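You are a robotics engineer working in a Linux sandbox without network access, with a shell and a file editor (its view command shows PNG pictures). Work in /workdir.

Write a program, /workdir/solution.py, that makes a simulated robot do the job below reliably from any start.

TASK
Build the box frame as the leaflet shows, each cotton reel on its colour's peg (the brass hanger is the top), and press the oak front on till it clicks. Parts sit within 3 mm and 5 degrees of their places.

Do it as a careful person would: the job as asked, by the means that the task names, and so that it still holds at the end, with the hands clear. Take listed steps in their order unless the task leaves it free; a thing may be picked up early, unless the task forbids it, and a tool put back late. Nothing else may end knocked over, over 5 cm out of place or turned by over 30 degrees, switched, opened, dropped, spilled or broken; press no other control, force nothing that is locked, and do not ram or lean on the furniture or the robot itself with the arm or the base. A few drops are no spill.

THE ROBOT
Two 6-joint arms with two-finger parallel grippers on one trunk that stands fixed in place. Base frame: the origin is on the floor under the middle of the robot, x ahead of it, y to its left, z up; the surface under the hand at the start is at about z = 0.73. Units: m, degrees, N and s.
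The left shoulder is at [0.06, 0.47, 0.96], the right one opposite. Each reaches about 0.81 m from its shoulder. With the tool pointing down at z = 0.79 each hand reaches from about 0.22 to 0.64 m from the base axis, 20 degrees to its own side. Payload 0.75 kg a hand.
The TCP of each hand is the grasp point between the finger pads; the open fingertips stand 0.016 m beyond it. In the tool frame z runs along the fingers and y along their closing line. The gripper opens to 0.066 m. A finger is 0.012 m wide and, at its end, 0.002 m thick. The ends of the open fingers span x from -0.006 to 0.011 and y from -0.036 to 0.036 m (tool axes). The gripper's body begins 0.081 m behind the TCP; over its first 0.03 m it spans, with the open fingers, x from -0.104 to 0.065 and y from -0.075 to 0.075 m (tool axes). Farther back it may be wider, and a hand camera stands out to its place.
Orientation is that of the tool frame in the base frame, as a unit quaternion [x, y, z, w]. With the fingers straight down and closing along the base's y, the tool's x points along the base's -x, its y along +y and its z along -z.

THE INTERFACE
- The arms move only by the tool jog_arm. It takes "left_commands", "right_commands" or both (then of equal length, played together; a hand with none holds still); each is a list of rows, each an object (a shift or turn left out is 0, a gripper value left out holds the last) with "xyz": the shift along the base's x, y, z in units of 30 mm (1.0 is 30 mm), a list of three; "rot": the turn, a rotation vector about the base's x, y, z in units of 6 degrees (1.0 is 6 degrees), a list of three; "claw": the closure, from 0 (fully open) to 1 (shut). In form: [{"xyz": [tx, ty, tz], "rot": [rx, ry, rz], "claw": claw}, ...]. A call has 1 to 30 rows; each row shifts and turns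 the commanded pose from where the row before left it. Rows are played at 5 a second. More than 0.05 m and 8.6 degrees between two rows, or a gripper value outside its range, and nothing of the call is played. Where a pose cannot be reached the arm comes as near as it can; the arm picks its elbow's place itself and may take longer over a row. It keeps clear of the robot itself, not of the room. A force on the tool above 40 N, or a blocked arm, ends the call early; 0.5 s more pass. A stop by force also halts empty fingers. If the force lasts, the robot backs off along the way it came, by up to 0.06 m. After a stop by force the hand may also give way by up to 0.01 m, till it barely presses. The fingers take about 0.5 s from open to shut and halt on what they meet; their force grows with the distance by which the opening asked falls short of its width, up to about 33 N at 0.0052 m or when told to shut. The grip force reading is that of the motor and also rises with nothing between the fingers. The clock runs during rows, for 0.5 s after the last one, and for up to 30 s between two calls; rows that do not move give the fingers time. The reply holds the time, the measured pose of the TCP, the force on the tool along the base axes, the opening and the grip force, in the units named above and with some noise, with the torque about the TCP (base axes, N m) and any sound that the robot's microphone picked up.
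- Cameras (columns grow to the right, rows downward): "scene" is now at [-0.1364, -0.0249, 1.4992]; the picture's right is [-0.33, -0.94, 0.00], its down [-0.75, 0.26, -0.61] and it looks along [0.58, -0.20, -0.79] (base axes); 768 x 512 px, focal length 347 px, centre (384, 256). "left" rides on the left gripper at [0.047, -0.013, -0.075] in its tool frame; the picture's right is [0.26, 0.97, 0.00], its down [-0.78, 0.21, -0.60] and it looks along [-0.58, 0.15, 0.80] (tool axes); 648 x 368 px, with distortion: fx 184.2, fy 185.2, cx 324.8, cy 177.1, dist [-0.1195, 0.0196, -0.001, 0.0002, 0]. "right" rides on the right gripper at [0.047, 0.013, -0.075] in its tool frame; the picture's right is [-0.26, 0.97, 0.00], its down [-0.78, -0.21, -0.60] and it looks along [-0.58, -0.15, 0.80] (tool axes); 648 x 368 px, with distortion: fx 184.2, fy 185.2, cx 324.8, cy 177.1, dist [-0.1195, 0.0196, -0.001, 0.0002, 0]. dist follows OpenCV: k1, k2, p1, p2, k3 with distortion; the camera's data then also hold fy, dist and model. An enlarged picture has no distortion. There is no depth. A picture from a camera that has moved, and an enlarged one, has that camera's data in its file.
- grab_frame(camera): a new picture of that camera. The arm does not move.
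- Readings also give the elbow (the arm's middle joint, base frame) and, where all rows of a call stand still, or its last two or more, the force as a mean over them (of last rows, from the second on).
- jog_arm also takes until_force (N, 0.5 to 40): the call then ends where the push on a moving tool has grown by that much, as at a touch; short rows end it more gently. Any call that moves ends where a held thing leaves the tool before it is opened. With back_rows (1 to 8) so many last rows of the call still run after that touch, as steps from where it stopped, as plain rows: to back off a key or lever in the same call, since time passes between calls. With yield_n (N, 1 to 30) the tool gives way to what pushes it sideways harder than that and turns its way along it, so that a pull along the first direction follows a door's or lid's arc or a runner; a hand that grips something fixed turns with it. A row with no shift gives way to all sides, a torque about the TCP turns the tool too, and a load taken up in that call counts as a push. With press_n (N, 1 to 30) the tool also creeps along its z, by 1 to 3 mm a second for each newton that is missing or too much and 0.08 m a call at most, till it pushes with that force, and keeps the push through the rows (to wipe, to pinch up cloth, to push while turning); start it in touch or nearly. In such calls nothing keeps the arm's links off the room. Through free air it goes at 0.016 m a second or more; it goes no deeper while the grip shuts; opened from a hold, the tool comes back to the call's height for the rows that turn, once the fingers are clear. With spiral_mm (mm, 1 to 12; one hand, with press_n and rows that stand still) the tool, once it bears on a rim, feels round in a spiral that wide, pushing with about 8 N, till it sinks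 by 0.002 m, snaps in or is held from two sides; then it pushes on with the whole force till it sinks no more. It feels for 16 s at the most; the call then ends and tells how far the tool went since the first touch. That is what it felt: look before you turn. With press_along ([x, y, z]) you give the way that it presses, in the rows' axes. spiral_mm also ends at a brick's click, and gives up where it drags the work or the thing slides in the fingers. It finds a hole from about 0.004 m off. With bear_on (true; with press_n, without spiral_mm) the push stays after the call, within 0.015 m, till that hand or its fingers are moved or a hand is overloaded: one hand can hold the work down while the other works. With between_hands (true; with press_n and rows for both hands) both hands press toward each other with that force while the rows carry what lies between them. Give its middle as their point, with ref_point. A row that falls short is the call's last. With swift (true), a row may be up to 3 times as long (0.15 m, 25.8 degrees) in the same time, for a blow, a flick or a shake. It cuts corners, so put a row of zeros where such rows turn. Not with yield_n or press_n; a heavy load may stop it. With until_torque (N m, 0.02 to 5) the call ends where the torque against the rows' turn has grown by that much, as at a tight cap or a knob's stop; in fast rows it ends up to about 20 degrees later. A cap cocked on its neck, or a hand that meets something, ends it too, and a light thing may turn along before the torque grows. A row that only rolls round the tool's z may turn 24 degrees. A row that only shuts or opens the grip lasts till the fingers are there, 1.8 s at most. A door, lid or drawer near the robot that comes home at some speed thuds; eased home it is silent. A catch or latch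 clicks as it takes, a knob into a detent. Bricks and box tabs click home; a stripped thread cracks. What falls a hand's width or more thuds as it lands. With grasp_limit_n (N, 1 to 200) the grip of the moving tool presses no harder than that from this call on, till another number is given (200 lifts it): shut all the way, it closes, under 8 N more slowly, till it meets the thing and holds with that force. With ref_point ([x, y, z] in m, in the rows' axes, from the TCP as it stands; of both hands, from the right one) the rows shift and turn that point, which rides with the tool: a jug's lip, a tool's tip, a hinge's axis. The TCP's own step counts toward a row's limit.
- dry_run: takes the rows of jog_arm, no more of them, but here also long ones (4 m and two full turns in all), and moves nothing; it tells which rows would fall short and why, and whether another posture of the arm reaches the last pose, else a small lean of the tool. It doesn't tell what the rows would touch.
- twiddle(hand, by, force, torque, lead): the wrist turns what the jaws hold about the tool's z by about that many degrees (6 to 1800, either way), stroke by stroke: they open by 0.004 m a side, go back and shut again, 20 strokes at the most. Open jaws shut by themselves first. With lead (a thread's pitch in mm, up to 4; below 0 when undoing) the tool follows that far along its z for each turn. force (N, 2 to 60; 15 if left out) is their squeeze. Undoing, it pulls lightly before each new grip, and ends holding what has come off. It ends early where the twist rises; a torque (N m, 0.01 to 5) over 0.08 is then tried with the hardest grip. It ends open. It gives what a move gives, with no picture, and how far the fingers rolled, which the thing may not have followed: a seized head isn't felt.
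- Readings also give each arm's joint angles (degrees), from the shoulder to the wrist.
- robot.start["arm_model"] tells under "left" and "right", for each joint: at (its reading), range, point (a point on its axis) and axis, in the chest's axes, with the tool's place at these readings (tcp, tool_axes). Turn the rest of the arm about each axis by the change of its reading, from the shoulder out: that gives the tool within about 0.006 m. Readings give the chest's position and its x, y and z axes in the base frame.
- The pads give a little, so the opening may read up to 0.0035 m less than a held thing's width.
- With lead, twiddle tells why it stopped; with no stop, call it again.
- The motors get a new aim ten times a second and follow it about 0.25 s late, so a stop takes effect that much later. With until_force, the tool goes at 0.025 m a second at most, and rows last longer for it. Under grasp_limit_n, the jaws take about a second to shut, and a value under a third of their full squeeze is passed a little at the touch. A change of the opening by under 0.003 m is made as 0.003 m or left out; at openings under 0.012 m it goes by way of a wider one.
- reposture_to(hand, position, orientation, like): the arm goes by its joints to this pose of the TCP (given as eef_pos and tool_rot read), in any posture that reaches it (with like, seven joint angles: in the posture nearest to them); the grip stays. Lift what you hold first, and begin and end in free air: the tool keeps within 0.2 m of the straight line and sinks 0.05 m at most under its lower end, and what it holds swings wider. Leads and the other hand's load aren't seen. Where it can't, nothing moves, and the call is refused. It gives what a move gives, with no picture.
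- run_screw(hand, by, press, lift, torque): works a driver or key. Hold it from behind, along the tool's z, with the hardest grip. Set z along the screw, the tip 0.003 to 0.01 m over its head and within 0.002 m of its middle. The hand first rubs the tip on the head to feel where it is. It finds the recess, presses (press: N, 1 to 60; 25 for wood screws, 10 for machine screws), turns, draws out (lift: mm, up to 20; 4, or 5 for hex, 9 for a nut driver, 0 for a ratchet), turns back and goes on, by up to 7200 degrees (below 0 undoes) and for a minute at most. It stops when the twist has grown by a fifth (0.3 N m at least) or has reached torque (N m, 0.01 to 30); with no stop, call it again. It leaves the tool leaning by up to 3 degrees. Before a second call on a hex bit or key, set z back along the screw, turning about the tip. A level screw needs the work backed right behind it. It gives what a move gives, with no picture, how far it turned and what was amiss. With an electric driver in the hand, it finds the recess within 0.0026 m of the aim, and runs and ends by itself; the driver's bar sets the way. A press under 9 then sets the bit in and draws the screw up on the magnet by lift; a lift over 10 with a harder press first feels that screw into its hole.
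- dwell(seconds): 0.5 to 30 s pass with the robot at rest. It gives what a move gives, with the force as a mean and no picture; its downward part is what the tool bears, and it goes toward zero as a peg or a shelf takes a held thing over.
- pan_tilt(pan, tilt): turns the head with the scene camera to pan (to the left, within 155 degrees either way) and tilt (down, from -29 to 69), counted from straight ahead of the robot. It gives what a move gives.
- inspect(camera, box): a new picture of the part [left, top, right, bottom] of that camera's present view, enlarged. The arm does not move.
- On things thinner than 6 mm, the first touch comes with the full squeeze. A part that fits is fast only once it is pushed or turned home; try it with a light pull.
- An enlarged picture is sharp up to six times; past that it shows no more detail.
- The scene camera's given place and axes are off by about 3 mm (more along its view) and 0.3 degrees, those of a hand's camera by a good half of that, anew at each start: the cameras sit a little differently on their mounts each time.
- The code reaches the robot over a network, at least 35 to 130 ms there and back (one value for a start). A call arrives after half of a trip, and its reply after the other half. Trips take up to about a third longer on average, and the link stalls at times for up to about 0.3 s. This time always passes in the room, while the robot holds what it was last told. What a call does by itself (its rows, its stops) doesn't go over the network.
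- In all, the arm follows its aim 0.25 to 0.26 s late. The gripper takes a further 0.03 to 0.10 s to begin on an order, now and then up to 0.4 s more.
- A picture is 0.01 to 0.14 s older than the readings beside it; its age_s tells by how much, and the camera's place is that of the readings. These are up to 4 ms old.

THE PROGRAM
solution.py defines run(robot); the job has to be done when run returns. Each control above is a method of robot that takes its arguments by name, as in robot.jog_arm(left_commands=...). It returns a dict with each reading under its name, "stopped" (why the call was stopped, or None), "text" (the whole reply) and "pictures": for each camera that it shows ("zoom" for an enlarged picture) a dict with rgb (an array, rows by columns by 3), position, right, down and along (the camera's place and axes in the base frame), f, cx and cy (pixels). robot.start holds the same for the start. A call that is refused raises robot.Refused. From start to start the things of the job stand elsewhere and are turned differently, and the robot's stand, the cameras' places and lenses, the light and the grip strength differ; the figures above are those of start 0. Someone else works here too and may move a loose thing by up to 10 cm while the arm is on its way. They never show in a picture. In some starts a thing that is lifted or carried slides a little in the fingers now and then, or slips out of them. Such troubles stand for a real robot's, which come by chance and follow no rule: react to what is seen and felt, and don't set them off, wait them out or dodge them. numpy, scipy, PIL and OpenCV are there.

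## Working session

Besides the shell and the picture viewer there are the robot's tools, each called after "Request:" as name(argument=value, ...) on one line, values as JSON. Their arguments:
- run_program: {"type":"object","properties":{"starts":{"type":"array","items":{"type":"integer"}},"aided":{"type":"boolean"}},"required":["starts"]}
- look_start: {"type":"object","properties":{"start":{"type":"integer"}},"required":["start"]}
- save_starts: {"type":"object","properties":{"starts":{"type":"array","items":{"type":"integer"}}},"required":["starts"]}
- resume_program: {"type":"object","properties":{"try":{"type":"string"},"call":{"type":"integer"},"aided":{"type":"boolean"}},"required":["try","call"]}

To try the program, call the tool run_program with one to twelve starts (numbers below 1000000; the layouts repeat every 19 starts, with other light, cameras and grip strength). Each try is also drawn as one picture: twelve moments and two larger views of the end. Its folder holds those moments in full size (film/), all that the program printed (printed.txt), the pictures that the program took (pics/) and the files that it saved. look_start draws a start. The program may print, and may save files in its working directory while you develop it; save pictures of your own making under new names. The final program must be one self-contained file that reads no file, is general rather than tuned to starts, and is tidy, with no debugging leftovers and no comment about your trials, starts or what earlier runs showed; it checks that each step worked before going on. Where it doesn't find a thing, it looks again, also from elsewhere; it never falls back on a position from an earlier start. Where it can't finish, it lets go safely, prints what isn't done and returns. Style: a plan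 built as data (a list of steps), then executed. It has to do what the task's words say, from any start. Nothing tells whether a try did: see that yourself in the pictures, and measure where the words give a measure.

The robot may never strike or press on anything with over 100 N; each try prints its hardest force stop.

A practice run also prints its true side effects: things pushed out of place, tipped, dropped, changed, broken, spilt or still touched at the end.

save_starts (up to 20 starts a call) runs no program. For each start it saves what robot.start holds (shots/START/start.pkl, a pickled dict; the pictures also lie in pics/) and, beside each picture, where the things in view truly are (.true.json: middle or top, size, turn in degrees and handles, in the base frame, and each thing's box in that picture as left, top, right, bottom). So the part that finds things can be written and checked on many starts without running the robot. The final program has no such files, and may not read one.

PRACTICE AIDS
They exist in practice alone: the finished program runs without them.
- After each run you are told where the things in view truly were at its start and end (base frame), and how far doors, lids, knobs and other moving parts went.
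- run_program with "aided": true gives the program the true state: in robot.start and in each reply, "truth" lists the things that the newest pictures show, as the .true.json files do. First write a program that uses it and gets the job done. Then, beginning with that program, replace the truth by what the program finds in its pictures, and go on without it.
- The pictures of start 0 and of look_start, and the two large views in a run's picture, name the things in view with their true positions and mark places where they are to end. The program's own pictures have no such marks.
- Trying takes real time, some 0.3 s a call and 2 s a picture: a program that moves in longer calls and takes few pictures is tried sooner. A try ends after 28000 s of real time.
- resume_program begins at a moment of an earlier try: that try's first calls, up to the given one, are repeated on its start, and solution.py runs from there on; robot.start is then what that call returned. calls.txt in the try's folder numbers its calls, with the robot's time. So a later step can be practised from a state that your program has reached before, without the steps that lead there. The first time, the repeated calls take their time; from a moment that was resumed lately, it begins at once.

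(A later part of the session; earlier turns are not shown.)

```bash
cd /workdir; cat dev/d_vision.py dev/e_finder.py dev/f_belief.py
```

```text
# ---------------------------------------------------------------- pictures, and fitting bodies to their edges

def camera_pose(picture):
    u, _, vt = np.linalg.svd(np.column_stack([picture["right"], picture["down"], picture["along"]]))
    T = shift(*picture["position"])
    T[:3, :3] = u @ vt
    return T


class View:
    """A picture with the pose that its camera is believed to have."""

    def __init__(self, picture, T=None):
        self.T = camera_pose(picture) if T is None else T
        self.rgb = cv2.GaussianBlur(np.asarray(picture["rgb"], np.float32), (0, 0), 0.6)
        self.size = np.array(self.rgb.shape[1::-1])
        self.focal = np.array([picture["f"], picture.get("fy", picture["f"])])
        self.centre = np.array([picture["cx"], picture["cy"]]) - 0.5
        self.lens = np.array(picture.get("dist", np.zeros(5)), float)

    @property
    def eye(self):
        return self.T[:3, 3]

    def distort(self, xy):
        k1, k2, p1, p2, k3 = self.lens
        x, y = xy[..., 0], xy[..., 1]
        r = x * x + y * y
        return np.stack([x * k + 2 * p1 * x * y + p2 * (r + 2 * x * x),
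                         y * k + p1 * (r + 2 * y * y) + 2 * p2 * x * y], -1)

    def project(self, points):
        p = apply(inv(self.T), points)
        return self.distort(p[..., :2] / np.maximum(p[..., 2:], 1e-3)) * self.focal + self.centre

    def rays(self, pixels):
        seen = xy = (np.asarray(pixels) - self.centre) / self.focal
        for _ in range(25 if self.lens.any() else 0):
            xy = xy + 0.8 * (seen - self.distort(xy))
        return unit(np.concatenate([xy, np.ones_like(xy[..., :1])], -1)) @ self.T[:3, :3].T

    def on_plane(self, pixels, z):
        rays = self.rays(pixels)
        return self.eye + rays * (z - self.eye[2]) / rays[..., 2:]

    def shows(self, pixels, margin=3):
        return ((pixels > margin) & (pixels < self.size - 1 - margin)).all(-1)

    def sample(self, pixels):
        return cv2.remap(self.rgb, np.float32(np.clip(pixels, -9, 9999)), None, cv2.INTER_CUBIC,
                         borderMode=cv2.BORDER_REPLICATE)


# Brightness counts for less than hue, since shadows change it.
WEIGH_COLOUR = np.array([[1 / 3, 1 / 3, 1 / 3], [1.1, 0, -1.1], [0.9, -1.8, 0.9]]).T


class Edges:
    """The edge points of a body that a view should show, and how well the picture answers beside each."""
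    PITCH = 0.5

    def __init__(self, view, body, T, others, reach, most=900):
        points, R = apply(T, body.points), T[:3, :3]
        facing = np.einsum("nkj,nj->nk", body.normals, unit(view.eye - points) @ R) > 0.0
        sharp = (body.normals[:, 0] * body.normals[:, 1]).sum(1) < 0.85
        ids = np.flatnonzero(facing.any(1) & (sharp | ~facing.all(1)) & view.shows(view.project(points), 4))
        ids = ids[::1 + len(ids) // (4 * most)]
        points = points[ids]
        at = view.project(points)
        along = view.project(points + 1e-5 * body.tangents[ids] @ R.T) - at
        span = norm(along) * 1e5 * body.lengths[ids]
        across = unit(along)[:, ::-1] * [1, -1]
        rays = np.vstack([unit(points - view.eye), view.rays(at + 0.3 * across), view.rays(at - 0.3 * across),
                          view.rays(at + 1.5 * across), view.rays(at - 1.5 * across)])
        depth, colour, owner = cast(view.eye, rays, [(body, T)] + list(others))
        depth, owner, colour = depth.reshape(5, -1), owner.reshape(5, -1), (colour @ WEIGH_COLOUR).reshape(5, -1, 3)
        distance = norm(points - view.eye)
        close, wide = colour[1] - colour[2], colour[3] - colour[4]
        keep = np.flatnonzero((depth[0] > distance - 0.3 * MM) & (norm(close) > 0.2) & (norm(wide) > 0.2)
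                              & ((close * wide).sum(1) > 0.45 * (wide * wide).sum(1)) & (span > 0.7)
                              & ~((owner > 0) & (depth < distance - 2 * MM)).any(0))
        keep = keep[np.unique(np.linspace(0, len(keep) - 1, min(most, len(keep))).astype(int))]
        self.ids, self.points, self.at, self.across = ids[keep], points[keep], at[keep], across[keep]
        self.contrast = wide[keep]
        self.weight = np.clip(span[keep] / 4, 0, 1) * np.clip(norm(self.contrast) / 0.6, 0, 1)
        self.reach, self.view = reach, view
        moves = np.stack([((view.project(self.points + 1e-5 * e) - self.at) * self.across).sum(1) * 1e5
                          for e in np.eye(3)], 1)
        self.slopes = np.hstack([moves, np.cross(self.points - T[:3, 3], moves)])
        self.answer = self.read_profiles() if len(keep) else np.zeros((0, 4 * reach + 1))

    def read_profiles(self):
        """The change of colour across each edge, as a share of the expected one, at offsets within reach."""
        offsets = np.arange(-self.reach - 1, self.reach + 1.01, self.PITCH)
        line = self.at[:, None] + offsets[:, None] * self.across[:, None]
        beside = (self.across[:, ::-1] * [-1, 1])[:, None]
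        rgb = sum(self.view.sample(line + k * beside) for k in (-1, 0, 1)) / 3
        self.colours = rgb
        change = (rgb[:, 4:] - rgb[:, :-4]) / (gaussian_filter1d(rgb, 12, axis=1)[:, 2:-2] + 6) @ WEIGH_COLOUR
        ahead = np.einsum("nsc,nc->ns", change, unit(self.contrast))
        aside = np.sqrt(np.maximum((change ** 2).sum(2) - ahead ** 2, 0))
        return (ahead - 0.3 * aside) / (0.6 * np.clip(norm(self.contrast), 0.3, 1.5))[:, None]

    def nearest(self, window):
        """For each point the offset of the best edge near it, and how strong that is (0: none)."""
        r = self.answer
        offsets = (np.arange(1, r.shape[1] - 1) * self.PITCH) - self.reach
        peak = (r[:, 1:-1] >= r[:, :-2]) & (r[:, 1:-1] > r[:, 2:]) & (r[:, 1:-1] > 0.2) & (np.abs(offsets) <= window)
        merit = np.where(peak, np.minimum(r[:, 1:-1], 1.2) * np.exp(-(offsets / window) ** 2), 0)
        rows, k = np.arange(len(r)), merit.argmax(1)
        a, b, c = r[rows, k], r[rows, k + 1], r[rows, k + 2]
        fine = np.clip(0.5 * (a - c) / np.minimum(a - 2 * b + c, -1e-6), -0.5, 0.5)
        return offsets[k] + fine * self.PITCH, np.where(merit[rows, k] > 0, np.clip(b / 0.6, 0, 1), 0)

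    def search(self, freedom, rng):
        """The likeliest step, in units of the columns of freedom, by a narrowing random search."""
        pick = rng.permutation(len(self.at))[:300]
        slopes, weight, answer = self.slopes[pick] @ freedom, self.weight[pick], np.clip(self.answer[pick], 0, 0.7)
        answer[:, [0, -1]] = 0
        count = freedom.shape[1]
        stiffness = slopes.T @ slopes / len(pick)
        steps = np.vstack([np.zeros(count), rng.normal(size=(900, count))])
        for blur in np.geomspace(max(self.reach / 7, 1), 0.7, 6):
            soft = gaussian_filter1d(maximum_filter1d(answer, 1 + 2 * int(blur), axis=1), blur / self.PITCH, axis=1)
            jitter = np.linalg.cholesky(np.linalg.inv(stiffness / (0.7 * blur) ** 2 + 5 * np.eye(count)))
            for _ in range(2):
                k = np.clip(np.rint((steps @ slopes.T + self.reach) / self.PITCH), 0, soft.shape[1] - 1).astype(int)
                merit = soft[np.arange(len(pick)), k] @ weight / weight.sum() - 0.003 * (steps ** 2).sum(1)
                best = steps[np.argsort(-merit)[:25]]
                steps = np.vstack([best, np.repeat(best, 12, 0) + rng.normal(size=(300, count)) @ jitter.T])
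        return best[0]


class Fit:
    """A body's pose in a view, sought near a guess. The columns of freedom are the guess's likely errors."""

    def __init__(self, view, body, guess, freedom, others=()):
        self.T, self.match, self.count, self.spread = guess, 0.0, 0.0, freedom @ freedom.T
        rng = np.random.default_rng(0)
        step = np.zeros(freedom.shape[1])
        edges = Edges(view, body, guess, others, 4, 300)
        if len(edges.at) < 8:
            return
        reach = int(np.clip(2.5 * np.percentile(norm(edges.slopes @ freedom), 80), 4, 70))
        for share in (1, 0.3) if reach > 15 else (1,):
            edges = Edges(view, body, self.T, others, max(4, int(reach * share)), 300)
            if len(edges.at) < 8:
                return
            step += share * edges.search(share * freedom, rng)
            self.T = nudged(guess, freedom @ step)
        for window in (3, 2):
            self.edges = edges = Edges(view, body, self.T, others, 4)
            if len(edges.at) < 8:
                return
            offset, strength = edges.nearest(window)
            slopes, more = edges.slopes @ freedom, np.zeros_like(step)
            for scale in window * np.array([0.5, 0.35, 0.25, 0.2, 0.2]):
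                weight = edges.weight * strength / (1 + ((offset - slopes @ more) / scale) ** 2)
                stiffness = slopes.T @ (slopes * weight[:, None]) + np.eye(len(step))
                more = np.linalg.solve(stiffness, slopes.T @ (weight * offset) - step)
            step += more
            self.T = nudged(guess, freedom @ step)
        self.miss = offset - slopes @ more
        self.good = (strength > 0) & (np.abs(self.miss) < 1.0)
        self.count = edges.weight @ self.good
        self.match = self.count / edges.weight.sum()
        self.spread = freedom @ np.linalg.inv(stiffness) @ freedom.T


def loose(shifts, turns, T=None):
    """Freedom for a Fit: errors along and about the base's axes or those of T, in mm and degrees."""
    R = np.eye(3) if T is None else T[:3, :3]
    return np.kron(np.eye(2), R) * np.r_[np.ones(3) * shifts * MM, np.ones(3) * turns * DEG]


# ---------------------------------------------------------------- finding bodies on the table by their colours

CHART_WIDTH = 0.36


def tints(log_colours):
    """Colours as points whose distance tells how unlike they are, whatever the shade."""
    return np.log(np.exp(log_colours) + 25) @ (WEIGH_COLOUR * [2.2, 3.4, 3.4])


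class Chart(View):
    """A view of the table around a point, its colours balanced on the table top."""

    def __init__(self, picture, T, middle):
        super().__init__(picture, T)
        self.middle = np.array(middle, float)
        at = self.project(self.middle + grid(0.2, 0.3, 0.01))
        seen = np.log(np.maximum(self.sample(at[self.shows(at)][None])[0], 1))
        plain = np.median(seen, 0)
        for _ in range(4):
            plain = np.median(seen[np.argsort(norm((seen - plain) @ WEIGH_COLOUR))[:len(seen) // 3]], 0)
        self.tints = np.float32(tints(np.log(np.maximum(self.rgb, 1)) - plain + np.log(COLOURS["table"])))

    def swatch(self, body, T, others=(), most=120):
        """Points on and around the body, the tints expected there, and their weights."""
        at = self.project(apply(T, body.corners))
        low, size = at.min(0), np.ptp(at, axis=0)
        pitch = np.sqrt(size.prod()) / 40
        u, v = (np.arange(a - 7 * pitch, a + b + 7 * pitch, pitch) for a, b in zip(low, size))
        rays = self.rays(np.stack(np.meshgrid(u, v), -1).reshape(-1, 2))
        depth, colour, owner = cast(self.eye, rays, [(body, T)] + list(others))
        near = cv2.dilate(np.uint8(owner == 0).reshape(len(v), -1), np.ones((9, 9))).ravel() > 0
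        depth = np.where(owner < 0, (TABLE - self.eye[2]) / rays[:, 2], depth)
        rng = np.random.default_rng(0)
        inside = rng.permutation(np.flatnonzero(owner == 0))[:most * 2 // 3]
        around = rng.permutation(np.flatnonzero(near & (owner != 0)))[:most // 3]
        ids = np.r_[inside, around]
        weight = np.repeat([0.7 / max(len(inside), 1), 0.3 / max(len(around), 1)], [len(inside), len(around)])
        return self.eye + rays[ids] * depth[ids, None], np.float32(tints(colour[ids])), np.float32(weight)

    def likeness(self, swatch, offsets=np.zeros((1, 3))):
        """How well (1 at best) the swatch suits the picture when it is shifted by each offset."""
        points, expected, weight = swatch
        p = np.float32(apply(inv(self.T), points))[None] + np.float32(offsets @ self.T[:3, :3])[:, None]
        at = p[..., :2] / p[..., 2:] * np.float32(self.focal) + np.float32(self.centre)
        seen = cv2.remap(self.tints, at, None, cv2.INTER_NEAREST).transpose(0, 2, 1)
        overall = 0.4 * norm(seen @ weight - weight @ expected) ** 2 + 1e-3
        seen, expected = seen - (seen @ weight)[..., None], (expected - weight @ expected).T
        return 2 * ((seen * expected) @ weight).sum(1) / (((seen ** 2 + expected ** 2) @ weight).sum(1) + overall)

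    def bears(self, swatch, material):
        """Whether the picture has a material's colour where the swatch has it."""
        points, expected, _ = swatch
        own = norm((expected - tints(np.log(COLOURS[material]))) * [0.6, 1, 1]) < 0.55
        if not own.any():
            return False
        seen = cv2.remap(self.tints, np.float32(self.project(points[own]))[None], None, cv2.INTER_LINEAR)[0]
        rivals = tints(np.log([COLOURS[name] for name in (material, "table", *sum(REEL_COLOURS, ()))]))
        unlike = norm((rivals[0] + np.median(seen - expected[own], 0) - rivals) * [0.7, 1, 1])
        return unlike[0] < min(1.6, unlike.min() + 0.3)

    def candidates(self, body, rests, others, count):
        """The likeliest (likeness, pose) in the chart; rests are the ways that the body may lie at the origin."""
        offsets = grid(0.3, CHART_WIDTH / 4, np.clip(norm(body.high - body.low) / 40, 3 * MM, 12 * MM))
        found = []
        for side in (-1, 1):
            poses = [shift(self.middle[0], self.middle[1] + side * CHART_WIDTH / 4) @ rest for rest in rests]
            scores = np.array([self.likeness(self.swatch(body, T), offsets) for T in poses])
            for other, T in others:
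                inside = apply(inv(T), poses[0][:3, 3] + offsets)[:, :2]
                scores[:, ((inside > other.low[:2]) & (inside < other.high[:2])).all(1)] = -1
            for _ in range(count):
                k, g = np.unravel_index(scores.argmax(), scores.shape)
                found.append((scores[k, g], shift(*offsets[g]) @ poses[k]))
                scores[:, norm(offsets - offsets[g]) < 0.02] = -1
        return found


def grid(half_x, half_y, pitch):
    x, y = np.meshgrid(np.arange(-half_x, half_x + 1e-6, pitch), np.arange(-half_y, half_y + 1e-6, pitch))
    return np.column_stack([x.ravel(), y.ravel(), np.zeros(x.size)])


# ---------------------------------------------------------------- what is believed about poses, and how surely

class Belief:
    """One Kalman filter over the errors of all poses and joint readings."""

    def __init__(self):
        self.spread, self.members = np.zeros((0, 0)), []

    def enrol(self, member, freedom):
        first = len(self.spread)
        self.spread = block_diag(self.spread, freedom @ freedom.T)
        self.members.append(member)
        return slice(first, len(self.spread))

    def learn(self, slopes, step, before, after):
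        """Take in that slopes @ errors was found to be step, its spread narrowing from before to after."""
        gain = np.linalg.solve(before, slopes @ self.spread).T
        self.spread -= gain @ (before - after) @ gain.T
        self.spread = (self.spread + self.spread.T) / 2
        for member in self.members:
            member.correct(gain[member.slot] @ step)

    def recast(self, slot, rows, freedom):
        """The errors in a slot become rows @ errors, plus fresh ones."""
        self.spread[slot] = rows @ self.spread
        self.spread[:, slot] = self.spread @ rows.T
        self.spread[slot, slot] += freedom @ freedom.T

    def fade(self, slot, keep, freedom):
        """The errors in a slot shrink to these shares, and fresh ones are added."""
        self.recast(slot, np.eye(len(self.spread))[slot] * np.reshape(keep, (-1, 1)), freedom)


def lever(origin, point):
    """Turns a step about origin into the same motion as a step about point."""
    M = np.eye(6)
    M[:3, 3:] = np.cross(np.eye(3), point - origin).T
    return M


class Frame:
    """An uncertain pose, in the room or on a carrier; its errors are counted along its own axes."""

    def __init__(self, belief, local, freedom, carrier=None):
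        self.belief, self.local, self.carrier = belief, local, carrier
        self.slot = belief.enrol(self, freedom)

    @property
    def T(self):
        return self.carrier.T @ self.local if self.carrier else self.local

    def slopes(self, point):
        """How each error in the belief moves this frame, as a step about a point."""
        T = self.T
        slopes = self.carrier.slopes(point) if self.carrier else np.zeros((6, len(self.belief.spread)))
        slopes[:, self.slot] = lever(T[:3, 3], point) @ np.kron(np.eye(2), T[:3, :3])
        return slopes

    def correct(self, step):
        self.local = self.local @ pose(step[:3], step[3:])

    def blur(self, freedom):
        self.belief.fade(self.slot, 1, freedom)

    def put(self, local, freedom, carrier=None, keep=0):
        """Give it a new pose; keep marks the axes along which the old belief still holds."""
        self.local, self.carrier = local, carrier
        self.belief.fade(self.slot, keep, freedom)

    def pass_to(self, carrier):
        """It stays where it is, and from now on moves with another carrier."""
        T = self.T
        rows = self.slopes(T[:3, 3]) - (carrier.slopes(T[:3, 3]) if carrier else 0)
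        self.belief.recast(self.slot, np.kron(np.eye(2), T[:3, :3].T) @ rows, loose(0, 0))
        self.local, self.carrier = (inv(carrier.T) @ T if carrier else T), carrier
```

```bash
cd /workdir; cat dev/g_robot.py dev/h_kinds.py
```

```text
# ---------------------------------------------------------------- cameras and arms

class Camera(Frame):
    def __init__(self, robot, belief, name, picture, local, freedom, carrier=None):
        super().__init__(belief, local, freedom, carrier)
        self.robot, self.name, self.whole = robot, name, View(picture)

    def enlarge(self, box):
        return self.robot.inspect(camera=self.name, box=[int(round(v)) for v in box])["pictures"]["zoom"]

    def enlarge_at(self, point, width):
        """A picture that shows so many metres around a point."""
        self.whole.T = self.T
        size = self.whole.size
        half = size / 2 * np.clip(width * self.whole.focal[0] / apply(inv(self.T), point)[2] / size[0], 1 / 6, 0.9)
        middle = np.clip(self.whole.project(point), half, size - half)
        return self.enlarge([*(middle - half), *(middle + half)])


HAND_VIEW = (224, 10, 424, 240)
JOINT_ERROR = np.array([0.7, 1.0, 1.0, 2.2, 2.0, 2.5]) * DEG
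JOINT_PLAY = np.array([0.11, 0.18, 0.25, 0.25, 0.25, 0.25]) * DEG
RUN_UP = np.array([0.3, 0.9, 0.8, 0.6, 0.8, 0.6]) * DEG
FULL_OPENING = 0.066


def lead(q, lean):
    """How far the aims must be ahead of the joints against sag and friction; lean is the way each joint last went."""
    reach = UPPER_ARM * np.sin(q[1] + ELBOW_BEND) + FOREARM * np.sin(q[1] + q[2])
    return (lean * [0.1, 0.4 + 1.7 * reach, 0.42, 0.05, 0.18, 0.08] - np.array([0, 3.5 * reach - 0.8, 0.3, 0, 0, 0])) * DEG


class Arm:
    """One arm. Its true joint angles are the read ones plus a lasting error and a changing play."""

    def __init__(self, robot, belief, side, on_reply):
        self.robot, self.belief, self.side, self.on_reply = robot, belief, side, on_reply
        self.errors = np.zeros((2, 6))
        self.slot = belief.enrol(self, np.diag(np.r_[JOINT_ERROR, JOINT_PLAY]))
        self.q, self.lean = read_joints(side, robot.start), np.zeros(6)
        self.aim, self.seen_at = self.q + lead(self.q, self.lean), self.q
        self.read(robot.start)
        picture = robot.start["pictures"][side]
        self.camera = Camera(robot, belief, side, picture, inv(self.T) @ camera_pose(picture), loose(1.8, 0.25), self)

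    @property
    def posture(self):
        return self.q + self.errors.sum(0)

    @property
    def T(self):
        return forward(self.side, self.posture)

    def slopes(self, point):
        slopes = np.zeros((6, len(self.belief.spread)))
        slopes[:, self.slot] = np.tile(lever(self.T[:3, 3], point) @ jacobian(self.side, self.posture), 2)
        return slopes

    def correct(self, step):
        self.errors += step.reshape(2, 6)

    def read(self, reply):
        self.q, self.width = read_joints(self.side, reply), reply[self.side + "_gripper_width"]

    def drift(self):
        """The farther the arm has gone since the last picture, the less is known of its play."""
        way, self.seen_at = self.q - self.seen_at, self.q
        keep = np.exp(-np.abs(way) / (15 * DEG) - norm(way) / (60 * DEG) - 0.05)
        self.errors[1] *= keep
        self.belief.fade(self.slot, np.r_[np.ones(6), keep], np.diag(np.r_[np.zeros(6), JOINT_PLAY * np.sqrt(1 - keep ** 2)]))

    def bodies(self, posture=None, width=None):
        frames = joint_frames(self.side, self.posture if posture is None else posture)
        hand = hand_body(round((self.width if width is None else width) / MM))
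        return [(hand, frames[-1]), (LINK, frames[2]), (LINK, frames[1])]

    def suits(self, posture, spare=6 * DEG):
        q = posture - self.errors[0]
        return ((q > JOINT_LOW + spare).all() and (q < JOINT_HIGH - spare).all()
                and q[2] > 26 * DEG + spare and q[4] > 9 * DEG + spare and abs(q[3]) < 126 * DEG - spare)

    def posture_for(self, T):
        """The true joint angles that put the tool at T with some room left to move, or None."""
        posture = inverse(self.side, T)
        return posture if posture is not None and self.suits(posture) else None

    def reach(self, T):
        posture = inverse(self.side, T)
        if posture is None or not self.suits(posture, -2 * DEG):
            raise Trouble(f"the {self.side} hand cannot reach that far")
        return posture

    def send(self, aims, opening=None, **options):
        """Play joint aims as rows of jog_arm."""
        poses = [forward(self.side, q) for q in [self.aim] + aims]
        steps = [step_between(a, b) for a, b in zip(poses, poses[1:])]
        rows = [{"xyz": (s[:3] / 0.03).tolist(), "rot": (s[3:] / (6 * DEG)).tolist()} for s in steps]
        if opening is not None:
            rows[0]["claw"] = float(np.clip(1 - opening / FULL_OPENING, 0, 1))
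        reply = self.robot.jog_arm(**{self.side + "_commands": rows}, **options)
        self.aim = aims[-1]
        self.on_reply(reply)
        if reply["stopped"]:
            self.aim, self.lean = self.q, np.array([0, 0.6, 0.6, 0, 0, 0])
            raise Trouble(f"the {self.side} arm was stopped: {reply['stopped']}")

    def advance(self, moves, opening=None):
        """Make joint moves, one a row."""
        for first in range(0, len(moves), 29):
            aims, q = [self.aim], self.q
            for move in moves[first:first + 29]:
                lean = self.lean + np.minimum(np.abs(6 * move / RUN_UP), 1) ** 2 * (np.sign(move) - self.lean)
                aims.append(aims[-1] + move + lead(q + move, lean) - lead(q, self.lean))
                q, self.lean = q + move, lean
            self.send(aims[1:] + aims[-1:], opening)

    def follow(self, postures, pace=0.025, opening=None):
        """Go through postures, by at most pace metres a row."""
        moves, here = [], self.posture
        for posture in postures:
            speed = np.max([np.abs(jacobian(self.side, q) @ (posture - here)) for q in (here, posture)], 0)
            count = int(np.ceil(max(norm(speed[:3]), 0.22 * norm(speed[3:]), 0.2 * np.abs(posture - here).max(), 1e-9)
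                                / pace))
            moves += [(posture - here) / count] * count
            here = posture
        self.advance(moves, opening)

    def slide(self, goal, pace=0.012):
        """Go straight to a pose nearby."""
        start = self.T
        step = step_between(start, goal)
        count = 1 + int(norm(step[:3]) / pace)
        self.follow([self.reach(nudged(start, step * (k + 1) / count)) for k in range(count)], pace)

    def is_at(self, goal, within):
        miss = step_between(self.T, goal)
        return max(norm(miss[:2]), abs(miss[2]) / 4, 0.03 * norm(miss[3:5]), 0.11 * abs(miss[5])) < within

    def run_up(self, posture):
        """A posture just above another one, from where every joint goes on the way that it goes in a descent."""
        sink = np.linalg.solve(jacobian(self.side, posture), [0, 0, -8 * MM, 0, 0, 0])
        return posture - np.copysign(np.maximum(np.abs(sink), RUN_UP), sink + 0.05 * RUN_UP)

    def settle(self, goal, within=0.5 * MM):
        """Come to a pose nearby with the same run-up each time, so that friction leaves the same error."""
        for count, share in enumerate((1, 0.9, 0.7, 0.6, 0.6, 0.6)):
            if self.is_at(goal, within * (1 + 0.15 * count)):
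                return
            end = self.posture + share * (self.reach(goal) - self.posture)
            start = self.run_up(end)
            self.follow([start, *np.linspace(start, end, 4)], 0.014)

    def grip(self, opening, **options):
        self.send([self.aim] * 3, opening, **options)


# ---------------------------------------------------------------- kinds of things, and ways to hold them

Grasp = namedtuple("Grasp", "tool width cost")       # tool: the tool's pose in the thing's frame
Kind = namedtuple("Kind", "body hull mark rests twins grasps pattern", defaults=((), (), None))
FINGERTIP = np.array([2.9, 0, 16]) * MM


def grasp(tip, heading, lean, width, cost):
    """From above, with the fingertips at tip (mm), leaning about the closing line (degrees)."""
    tool = pose(np.array(tip) * MM, (0, 0, heading * DEG)) @ turn(y=np.pi - lean * DEG) @ shift(*-FINGERTIP)
    return Grasp(tool, width * MM, cost + (lean / 35) ** 2)


def headings(step, stop=360, start=0, z=0.0):
    return [pose((0, 0, z), (0, 0, angle * DEG)) for angle in range(start, stop, step)]


def outline(body):
    return Body([(block(*np.column_stack([body.low, body.high]).ravel()), "table")], 10 * MM)


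def reel_kind(colour):
    grasps = [grasp((0, 0, -3), heading, lean, 25, 0) for heading in range(0, 360, 15) for lean in range(-48, 49, 8)]
    hull = Body(millimetres([(lathe([(13, -14), (13, 14)], count=10), colour)]), 15 * MM)
    return Kind(Body(reel_shape(colour)), hull, colour, [shift(z=TABLE + 14 * MM)], headings(15), grasps)


def strip_kind(shape):
    body = Body(shape)
    end, half, top = body.high / MM
    grasps = [grasp((x, 0, top - depth), heading, lean, 2 * half, (x / 55) ** 2 + (18 - depth) / 8)
              for x in np.arange(-6, 7) * 15 if abs(x) < end - 11 and abs(x) != 30
              for heading in (0, 180) for lean in range(-50, 51, 10) for depth in (12, 18)]
    return Kind(body, outline(body), shape[0][1], [], headings(180), grasps)


def plain_kind(shape, mark, rests):
    body = Body(shape)
    return Kind(body, outline(body), mark, rests)


def front_kind():
    grasps = [grasp((x * 110, y * 95, 48.5), heading + 90 * x, lean, 24, 2 * abs(x))
              for x, y in ((0, -1), (0, 1), (-1, 0), (1, 0)) for heading in (0, 180) for lean in range(-40, 41, 10)]
    return plain_kind(front_shape(), "oak", headings(8, 180, z=TABLE))._replace(twins=headings(180), grasps=grasps)


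LONG_LINING, SHORT_LINING = strip_kind(lining_shape(103, 32.5)), strip_kind(lining_shape(79.5, 27.5))
LONG_DIVIDER, SHORT_DIVIDER = strip_kind(long_divider_shape()), strip_kind(short_divider_shape())
FRONT = front_kind()
BACK = plain_kind(back_shape(), "brass", headings(8, z=TABLE))._replace(
    hull=blocks_body("board", (-122, 122, -107, 107, 0, 18),
                     *[(x - 3, x + 3, y - 3, y + 3, 18, 36) for x in (-65, 0, 65) for y in (-55, 0, 55)]))
RACK = plain_kind(rack_shape(), "rack", headings(6, z=TABLE))
LEAFLET = Kind(Body(leaflet_shape()[:1], 8 * MM),
               Body(millimetres([([(x, y, z) for x, z in ((0, 0), (150, 260), (190, 0)) for y in (-210, 210)], "paper")]), 9),
               "paper", headings(5, 46, -45, TABLE), pattern=Body(leaflet_shape(), 9))
```

```bash
cd /workdir; cat dev/i_bench.py dev/j_planner.py
```

```text
# ---------------------------------------------------------------- the workbench: finding and following things

class Thing(Frame):
    def __init__(self, belief, name, kind):
        super().__init__(belief, np.eye(4), loose(0, 0))
        self.name, self.kind, self.known = name, kind, False


@lru_cache(32)
def joined(*pieces):
    """One body from several, each given as (body, flattened pose)."""
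    return Body([part for body, T in pieces for part in moved(body.parts, np.reshape(T, (4, 4)))])


def flat(shifts, spin, T):
    """The freedom (mm, degrees) of a thing at T to slide and spin on the table, along its own axes."""
    return loose((shifts, shifts, 0.2), (0.05, 0.05, spin), inv(T))


class Bench:
    """The robot and all that it knows of the things in front of it."""

    def __init__(self, robot):
        self.robot, self.belief, self.reply = robot, Belief(), robot.start
        self.arms = self.left, self.right = [Arm(robot, self.belief, side, self.take_in) for side in SHOULDER]
        self.fingers = {arm: Frame(self.belief, np.eye(4), loose(0.3, 0.4), arm) for arm in self.arms}
        self.things, self.head = [], None
        self.back, self.rack = self.add("back", BACK), self.add("rack", RACK)
        self.leaflet, self.wall = self.add("leaflet", LEAFLET), self.add("wall", Kind(WALL, WALL, "wall", []))

    def add(self, name, kind):
        self.things.append(Thing(self.belief, name, kind))
        return self.things[-1]

    def take_in(self, reply):
        self.reply = reply
        for arm in self.arms:
            arm.read(reply)

    def other(self, arm):
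        return self.left if arm is self.right else self.right

    def aim_head(self, pan=-8, tilt=49):
        self.take_in(self.robot.pan_tilt(pan=pan, tilt=tilt))
        picture = self.robot.grab_frame(camera="scene")["pictures"]["scene"]
        self.head = Camera(self.robot, self.belief, "scene", picture, camera_pose(picture), loose((3, 3, 5), 0.3))

    def riders(self, thing):
        """The strips that stand in a thing; they are matched as one body with it."""
        return [t for t in self.things if t.known and t.carrier is thing and len(t.kind.twins) == 2]

    def figure(self, thing):
        pieces = [(thing.kind.body, np.eye(4))] + [(t.kind.body, t.local) for t in self.riders(thing)]
        return joined(*[(body, tuple(T.round(4).ravel())) for body, T in pieces]) if pieces[1:] else thing.kind.body

    def scenery(self, *but):
        """All that may hide a thing or show behind it."""
        skipped = [*but, *(rider for thing in but for rider in self.riders(thing))]
        things = [(t.kind.body, t.T) for t in self.things if t.known and t not in skipped]
        return things + self.left.bodies() + self.right.bodies() + [(TRUNK, np.eye(4))]

    def grip_axes(self, thing):
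        """Turns a step of a held thing about the finger pads, in the tool's axes, into a step in its own frame."""
        return np.kron(np.eye(2), thing.local[:3, :3].T) @ lever(FINGERTIP - 6 * MM * UP, thing.local[:3, 3])

    def doubt(self, thing):
        """How a thing may have shifted unnoticed."""
        if thing.carrier in self.arms:
            return self.grip_axes(thing) @ loose((3, 0.3, 3), (3, 4, 0.3))
        return flat(4, 2, thing.T)

    def match(self, camera, view, frame, body, others, doubt=None):
        """Fit a body near its believed pose; returns the fit and a function that takes it into the belief."""
        view.T, T = camera.T, frame.T
        slopes = frame.slopes(T[:3, 3]) - camera.slopes(T[:3, 3])
        floor = loose(0.12 + 0.25 * norm(T[:3, 3] - view.eye), 0.08)
        before = slopes @ self.belief.spread @ slopes.T + floor @ floor.T
        if doubt is not None:
            before += slopes[:, frame.slot] @ doubt @ doubt.T @ slopes[:, frame.slot].T
        fit = Fit(view, body, T, np.linalg.cholesky(before), others)

        def accept():
            if doubt is not None:
                frame.blur(doubt)
            self.belief.learn(slopes, step_between(T, fit.T), before, fit.spread)
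        return fit, accept

    def observe(self, camera, view, thing, doubt=None):
        """Learn from a view of a thing, which may have shifted by doubt. Tells whether it was seen."""
        body, others = self.figure(thing), self.scenery(thing)
        fit, accept = self.match(camera, view, thing, body, others)
        if doubt is not None and fit.match < 0.8:
            wider, accept_wider = self.match(camera, view, thing, body, others, doubt)
            if wider.match > fit.match + 0.08:
                fit, accept = wider, accept_wider
        seen = fit.match > 0.5 and fit.count > 12
        if seen:
            accept()
        return seen

    def observe_fingers(self, arm, camera, view):
        hand = hand_body(round(arm.width / MM))
        others = [(Body(hand.parts[2:], 9), arm.T)] + [item for item in self.scenery() if item[0] is not hand]
        fit, accept = self.match(camera, view, self.fingers[arm], Body(finger_shape(arm.width), MM), others)
        if fit.match > 0.6 and fit.count > 12:
            accept()

    def charts(self, x=0.47, width=0.85):
        middles = [np.array([x, -0.48 + k * CHART_WIDTH, TABLE]) for k in range(3)]
        return [Chart(self.head.enlarge_at(middle, width), self.head.T, middle) for middle in middles]

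    def find_wall(self, chart):
        """The wall on the right ends where the table's hue begins."""
        x, y = np.meshgrid(np.arange(0.3, 0.6, 0.01), np.arange(-0.85, -0.55, 0.002))
        at = chart.project(np.dstack([x, y, np.full_like(x, TABLE)]))
        hue = np.median(cv2.remap(chart.tints, np.float32(at), None, cv2.INTER_LINEAR)[..., 1:], 1)
        edge = y[np.argmax(norm(hue - tints(np.log(COLOURS["table"]))[1:]) < norm(hue - np.median(hue[:40], 0))), 0]
        self.wall.put(shift(0, edge, TABLE), loose(0, 0))
        self.wall.known = True

    def find(self, thing, charts):
        """Seek a thing all over the table. Tells whether it was found."""
        body, others = self.figure(thing), self.scenery(thing)
        pattern = thing.kind.pattern or body
        taken = [(t.kind.hull, t.T) for t in self.things if t.known and t is not thing and t.carrier is None]
        rough = [(score, T, chart) for chart in charts for score, T in chart.candidates(pattern, thing.kind.rests, taken, 3)]
        rough.sort(key=lambda item: -item[0])
        size, best = norm(body.high - body.low), (0, None)
        freedom = loose((30 * size + 2, 30 * size + 2, 0), (0, 0, 4 if len(thing.kind.rests) > 1 else 0))
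        for (_, T, chart), flip in itertools.product(rough[:5], headings(180 if thing is self.back else 360)):
            fit = Fit(chart, body, T @ flip, freedom, others)
            swatch = chart.swatch(pattern, fit.T, others, 1500)
            if fit.count > 10 and chart.bears(swatch, thing.kind.mark):
                merit = fit.match * chart.likeness(swatch)[0]
                best = max(best, (merit, fit.T, chart), key=lambda item: item[0])
        thing.known = best[0] > 0.25
        if thing.known:
            thing.put(best[1], flat(8, 1.5, best[1]))
            self.observe(self.head, best[2], thing)
        return thing.known


# ---------------------------------------------------------------- choosing grasps and routes

Hold = namedtuple("Hold", "cost arm grasp choice")    # choice: the index of the pose that the thing has then
REACH_IN, LET_GO = 14 * MM, 6 * MM                    # how much wider than a thing the fingers open
MEETING_POINTS = [(0.36, 0.0, 0.93), (0.33, -0.09, 0.95), (0.33, 0.09, 0.95), (0.43, 0.0, 0.95)]


def strain(q):
    """What it costs to work in a posture: a stretched arm or a straight or twisted wrist is unsteady."""
    q = q / DEG
    return (max(0, 55 - q[2]) / 13) ** 2 + (max(0, 40 - q[4], q[4] - 108) / 15) ** 2 + (q[3] / 70) ** 2 \
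        + (max(0, abs(q[5]) - 140) / 15) ** 2


class Planner:
    def __init__(self, bench):
        self.bench = bench

    def obstacles(self, *but):
        things = [t for t in self.bench.things if t.known and t not in but and t.carrier not in self.bench.arms]
        return [(t.kind.hull, t.T) for t in things] + [(TABLE_TOP, np.eye(4)), (TRUNK, np.eye(4))]

    def outfit(self, arm, posture=None):
        """The hand, the forearm and what the hand holds."""
        bodies = arm.bodies(posture)[:2]
        return bodies + [(t.kind.hull, bodies[0][1] @ t.local) for t in self.bench.things if t.carrier is arm]

    def room(self, arm, posture, scene):
        return min(clearance(apply(T, body.probes), scene) for body, T in self.outfit(arm, posture))

    def route(self, arm, goal):
        """Postures that lead to the goal, well clear of everything."""
        other, start, rng = self.bench.other(arm), arm.posture, np.random.default_rng(0)
        scene = self.obstacles() + self.outfit(other) + other.bodies()[2:]
        ends = [(q, self.room(arm, q, scene)) for q in (start, goal)]

        def is_clear(path, margin):
            samples = [a + (b - a) * share for a, b in zip(path, path[1:])
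                       for share in np.linspace(1, 0, 2 + int(norm(b - a) / (3 * DEG)))[:-1]]
            return all(self.room(arm, q, scene) > min(margin, *(gap - 2 * MM + 0.03 * norm(q - end) for end, gap in ends))
                       for q in rng.permutation(samples))

        def raised(q, height):
            slopes = jacobian(arm.side, q) * np.repeat([1, 0.15], 3)[:, None]
            return q + np.linalg.solve(slopes.T @ slopes + 1e-4 * np.eye(6), slopes[2] * height)

        for attempt in range(400):
            height = (0, 0.03, 0.06, 0.1, 0.15)[attempt % 5]
            a, b = raised(start, height), raised(goal, height)
            swerve = rng.normal(size=6) * [1, 0.6, 1, 0.3, 0.6, 0.3] * min(attempt // 5 * 2, 25) * DEG
            shares = np.sort(rng.random((2, 6)), 0) if attempt >= 5 else ()
            path = [start, a, *(a + (b - a) * share + swerve for share in shares), b, goal]
            if all(arm.suits(q, 0) for q in path[1:-1]) or attempt == 0:
                if is_clear(path, 0.025 if attempt < 200 else 0.012):
                    return path[1:] if attempt else [goal]
        raise Trouble(f"no free way for the {arm.side} arm")

    def stance(self, arm, tool, width, scene):
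        """What it costs to have the tool at a pose; infinite where it can't be."""
        posture = arm.posture_for(tool)
        if posture is None or arm.posture_for(shift(z=0.05) @ tool) is None:
            return np.inf
        probes = hand_body(round(width / MM)).probes
        near = probes[:, 2] > -34 * MM
        body = clearance(apply(tool, probes[~near]), scene)
        tips = clearance(apply(tool, probes[near]), scene) if body > 7 * MM else 0
        if tips < 0.5 * MM:
            return np.inf
        return strain(posture) + (max(0, 6 - tips / MM) / 3) ** 2 + (max(0, 25 - body / MM) / 9) ** 2

    def holds(self, arm, thing, poses, spare, grasps=None):
        """The ways, cheapest first, in which an arm can hold a thing that lies at one of the poses."""
        scene, costs, found = self.obstacles(thing), {}, []
        for g in grasps or thing.kind.grasps:
            options = []
            for T in poses:
                tool = T @ g.tool
                key = (tool.round(3) + 0.0).tobytes()
                if key not in costs:
                    costs[key] = self.stance(arm, tool, g.width + spare, scene) if tool[2, 2] < -0.5 else np.inf
                options.append(costs[key])
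            if min(options) < np.inf:
                found.append(Hold(min(options), arm, g, int(np.argmin(options))))
        return sorted(found, key=lambda hold: hold.cost + hold.grasp.cost)

    def meeting(self, thing, give, take):
        """The cheapest (cost, pose of the thing) for passing it from one hold to another."""
        scene, options = self.obstacles(thing), []
        for point, heading, pitch in itertools.product(MEETING_POINTS, headings(20), (0, -20, 20)):
            T = shift(*point) @ heading @ turn(y=pitch * DEG)
            postures = [hold.arm.posture_for(T @ hold.grasp.tool @ shift(z=z)) for z in (0, -0.05) for hold in (give, take)]
            if all(q is not None for q in postures):
                options.append((sum(map(strain, postures)) / 2 + abs(pitch) / 50, T, postures))
        for cost, T, postures in sorted(options, key=lambda option: option[0])[:8]:
            giver = self.outfit(give.arm, postures[0])[:2]
            if (min(self.room(hold.arm, q, scene) for hold, q in zip((give, take), postures)) > 0.025
                    and clearance(apply(T, thing.kind.hull.probes), scene) > 0.025
                    and self.room(take.arm, postures[1], giver[1:]) > 0.025):
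                return cost, T
        return np.inf, None

    def pairs(self, gives, takes):
        """Pairs of holds, cheapest first, in which the two hands keep apart."""
        ways = unit(np.array([way for way in itertools.product((-6, -3, 0, 3, 6), (-3, 0, 3), range(-4, 5)) if any(way)]))

        def reaches(holds, ways):
            corners = hand_body(30).corners
            corners = np.vstack([corners, corners - 0.04 * UP])
            return np.float32([(apply(hold.grasp.tool, corners) @ ways.T).max(0) for hold in holds])

        taken = reaches(takes, -ways)
        gaps = np.array([-(given + taken).min(1) for given in reaches(gives, ways)]) / MM
        costs = np.add.outer([h.cost + 0.4 * h.grasp.cost for h in gives], [h.cost + h.grasp.cost for h in takes])
        costs = np.where(gaps > 12, costs + (np.maximum(0, 30 - gaps) / 12) ** 2, np.inf)
        order = zip(*np.unravel_index(np.argsort(costs, axis=None)[:3000], costs.shape))
        return [(costs[i, j], gives[i], takes[j]) for i, j in order if costs[i, j] < np.inf]

    def transfer(self, thing, seats):
        """The cheapest way to bring a thing to one of its seats: (first hold, meeting pose or None, last hold)."""
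        arms = self.bench.arms
        picks = {arm: self.holds(arm, thing, [thing.T], REACH_IN) for arm in arms}
        places = {arm: self.holds(arm, thing, seats, LET_GO) for arm in arms}
        ways = [(np.inf, None)]
        for arm in arms:
            ends = {id(hold.grasp): hold for hold in places[arm]}
            ways += [(pick.cost + pick.grasp.cost + ends[id(pick.grasp)].cost, pick, None, ends[id(pick.grasp)])
                     for pick in picks[arm] if id(pick.grasp) in ends]
        for giver, taker in (arms, arms[::-1]):
            pairs = self.pairs(picks[giver], places[taker]) if picks[giver] and places[taker] else []
            for cost, give, take in pairs[:8] + pairs[8:400:20] + pairs[400::200]:
                if cost + 3 < min(way[0] for way in ways):
                    more, T = self.meeting(thing, give, take)
                    ways.append((cost + 2.5 + more, give, T, take))
        cost, *way = min(ways, key=lambda way: way[0])
        if cost == np.inf:
            raise Trouble(f"no grasp brings the {thing.name} to its place")
        return way
```

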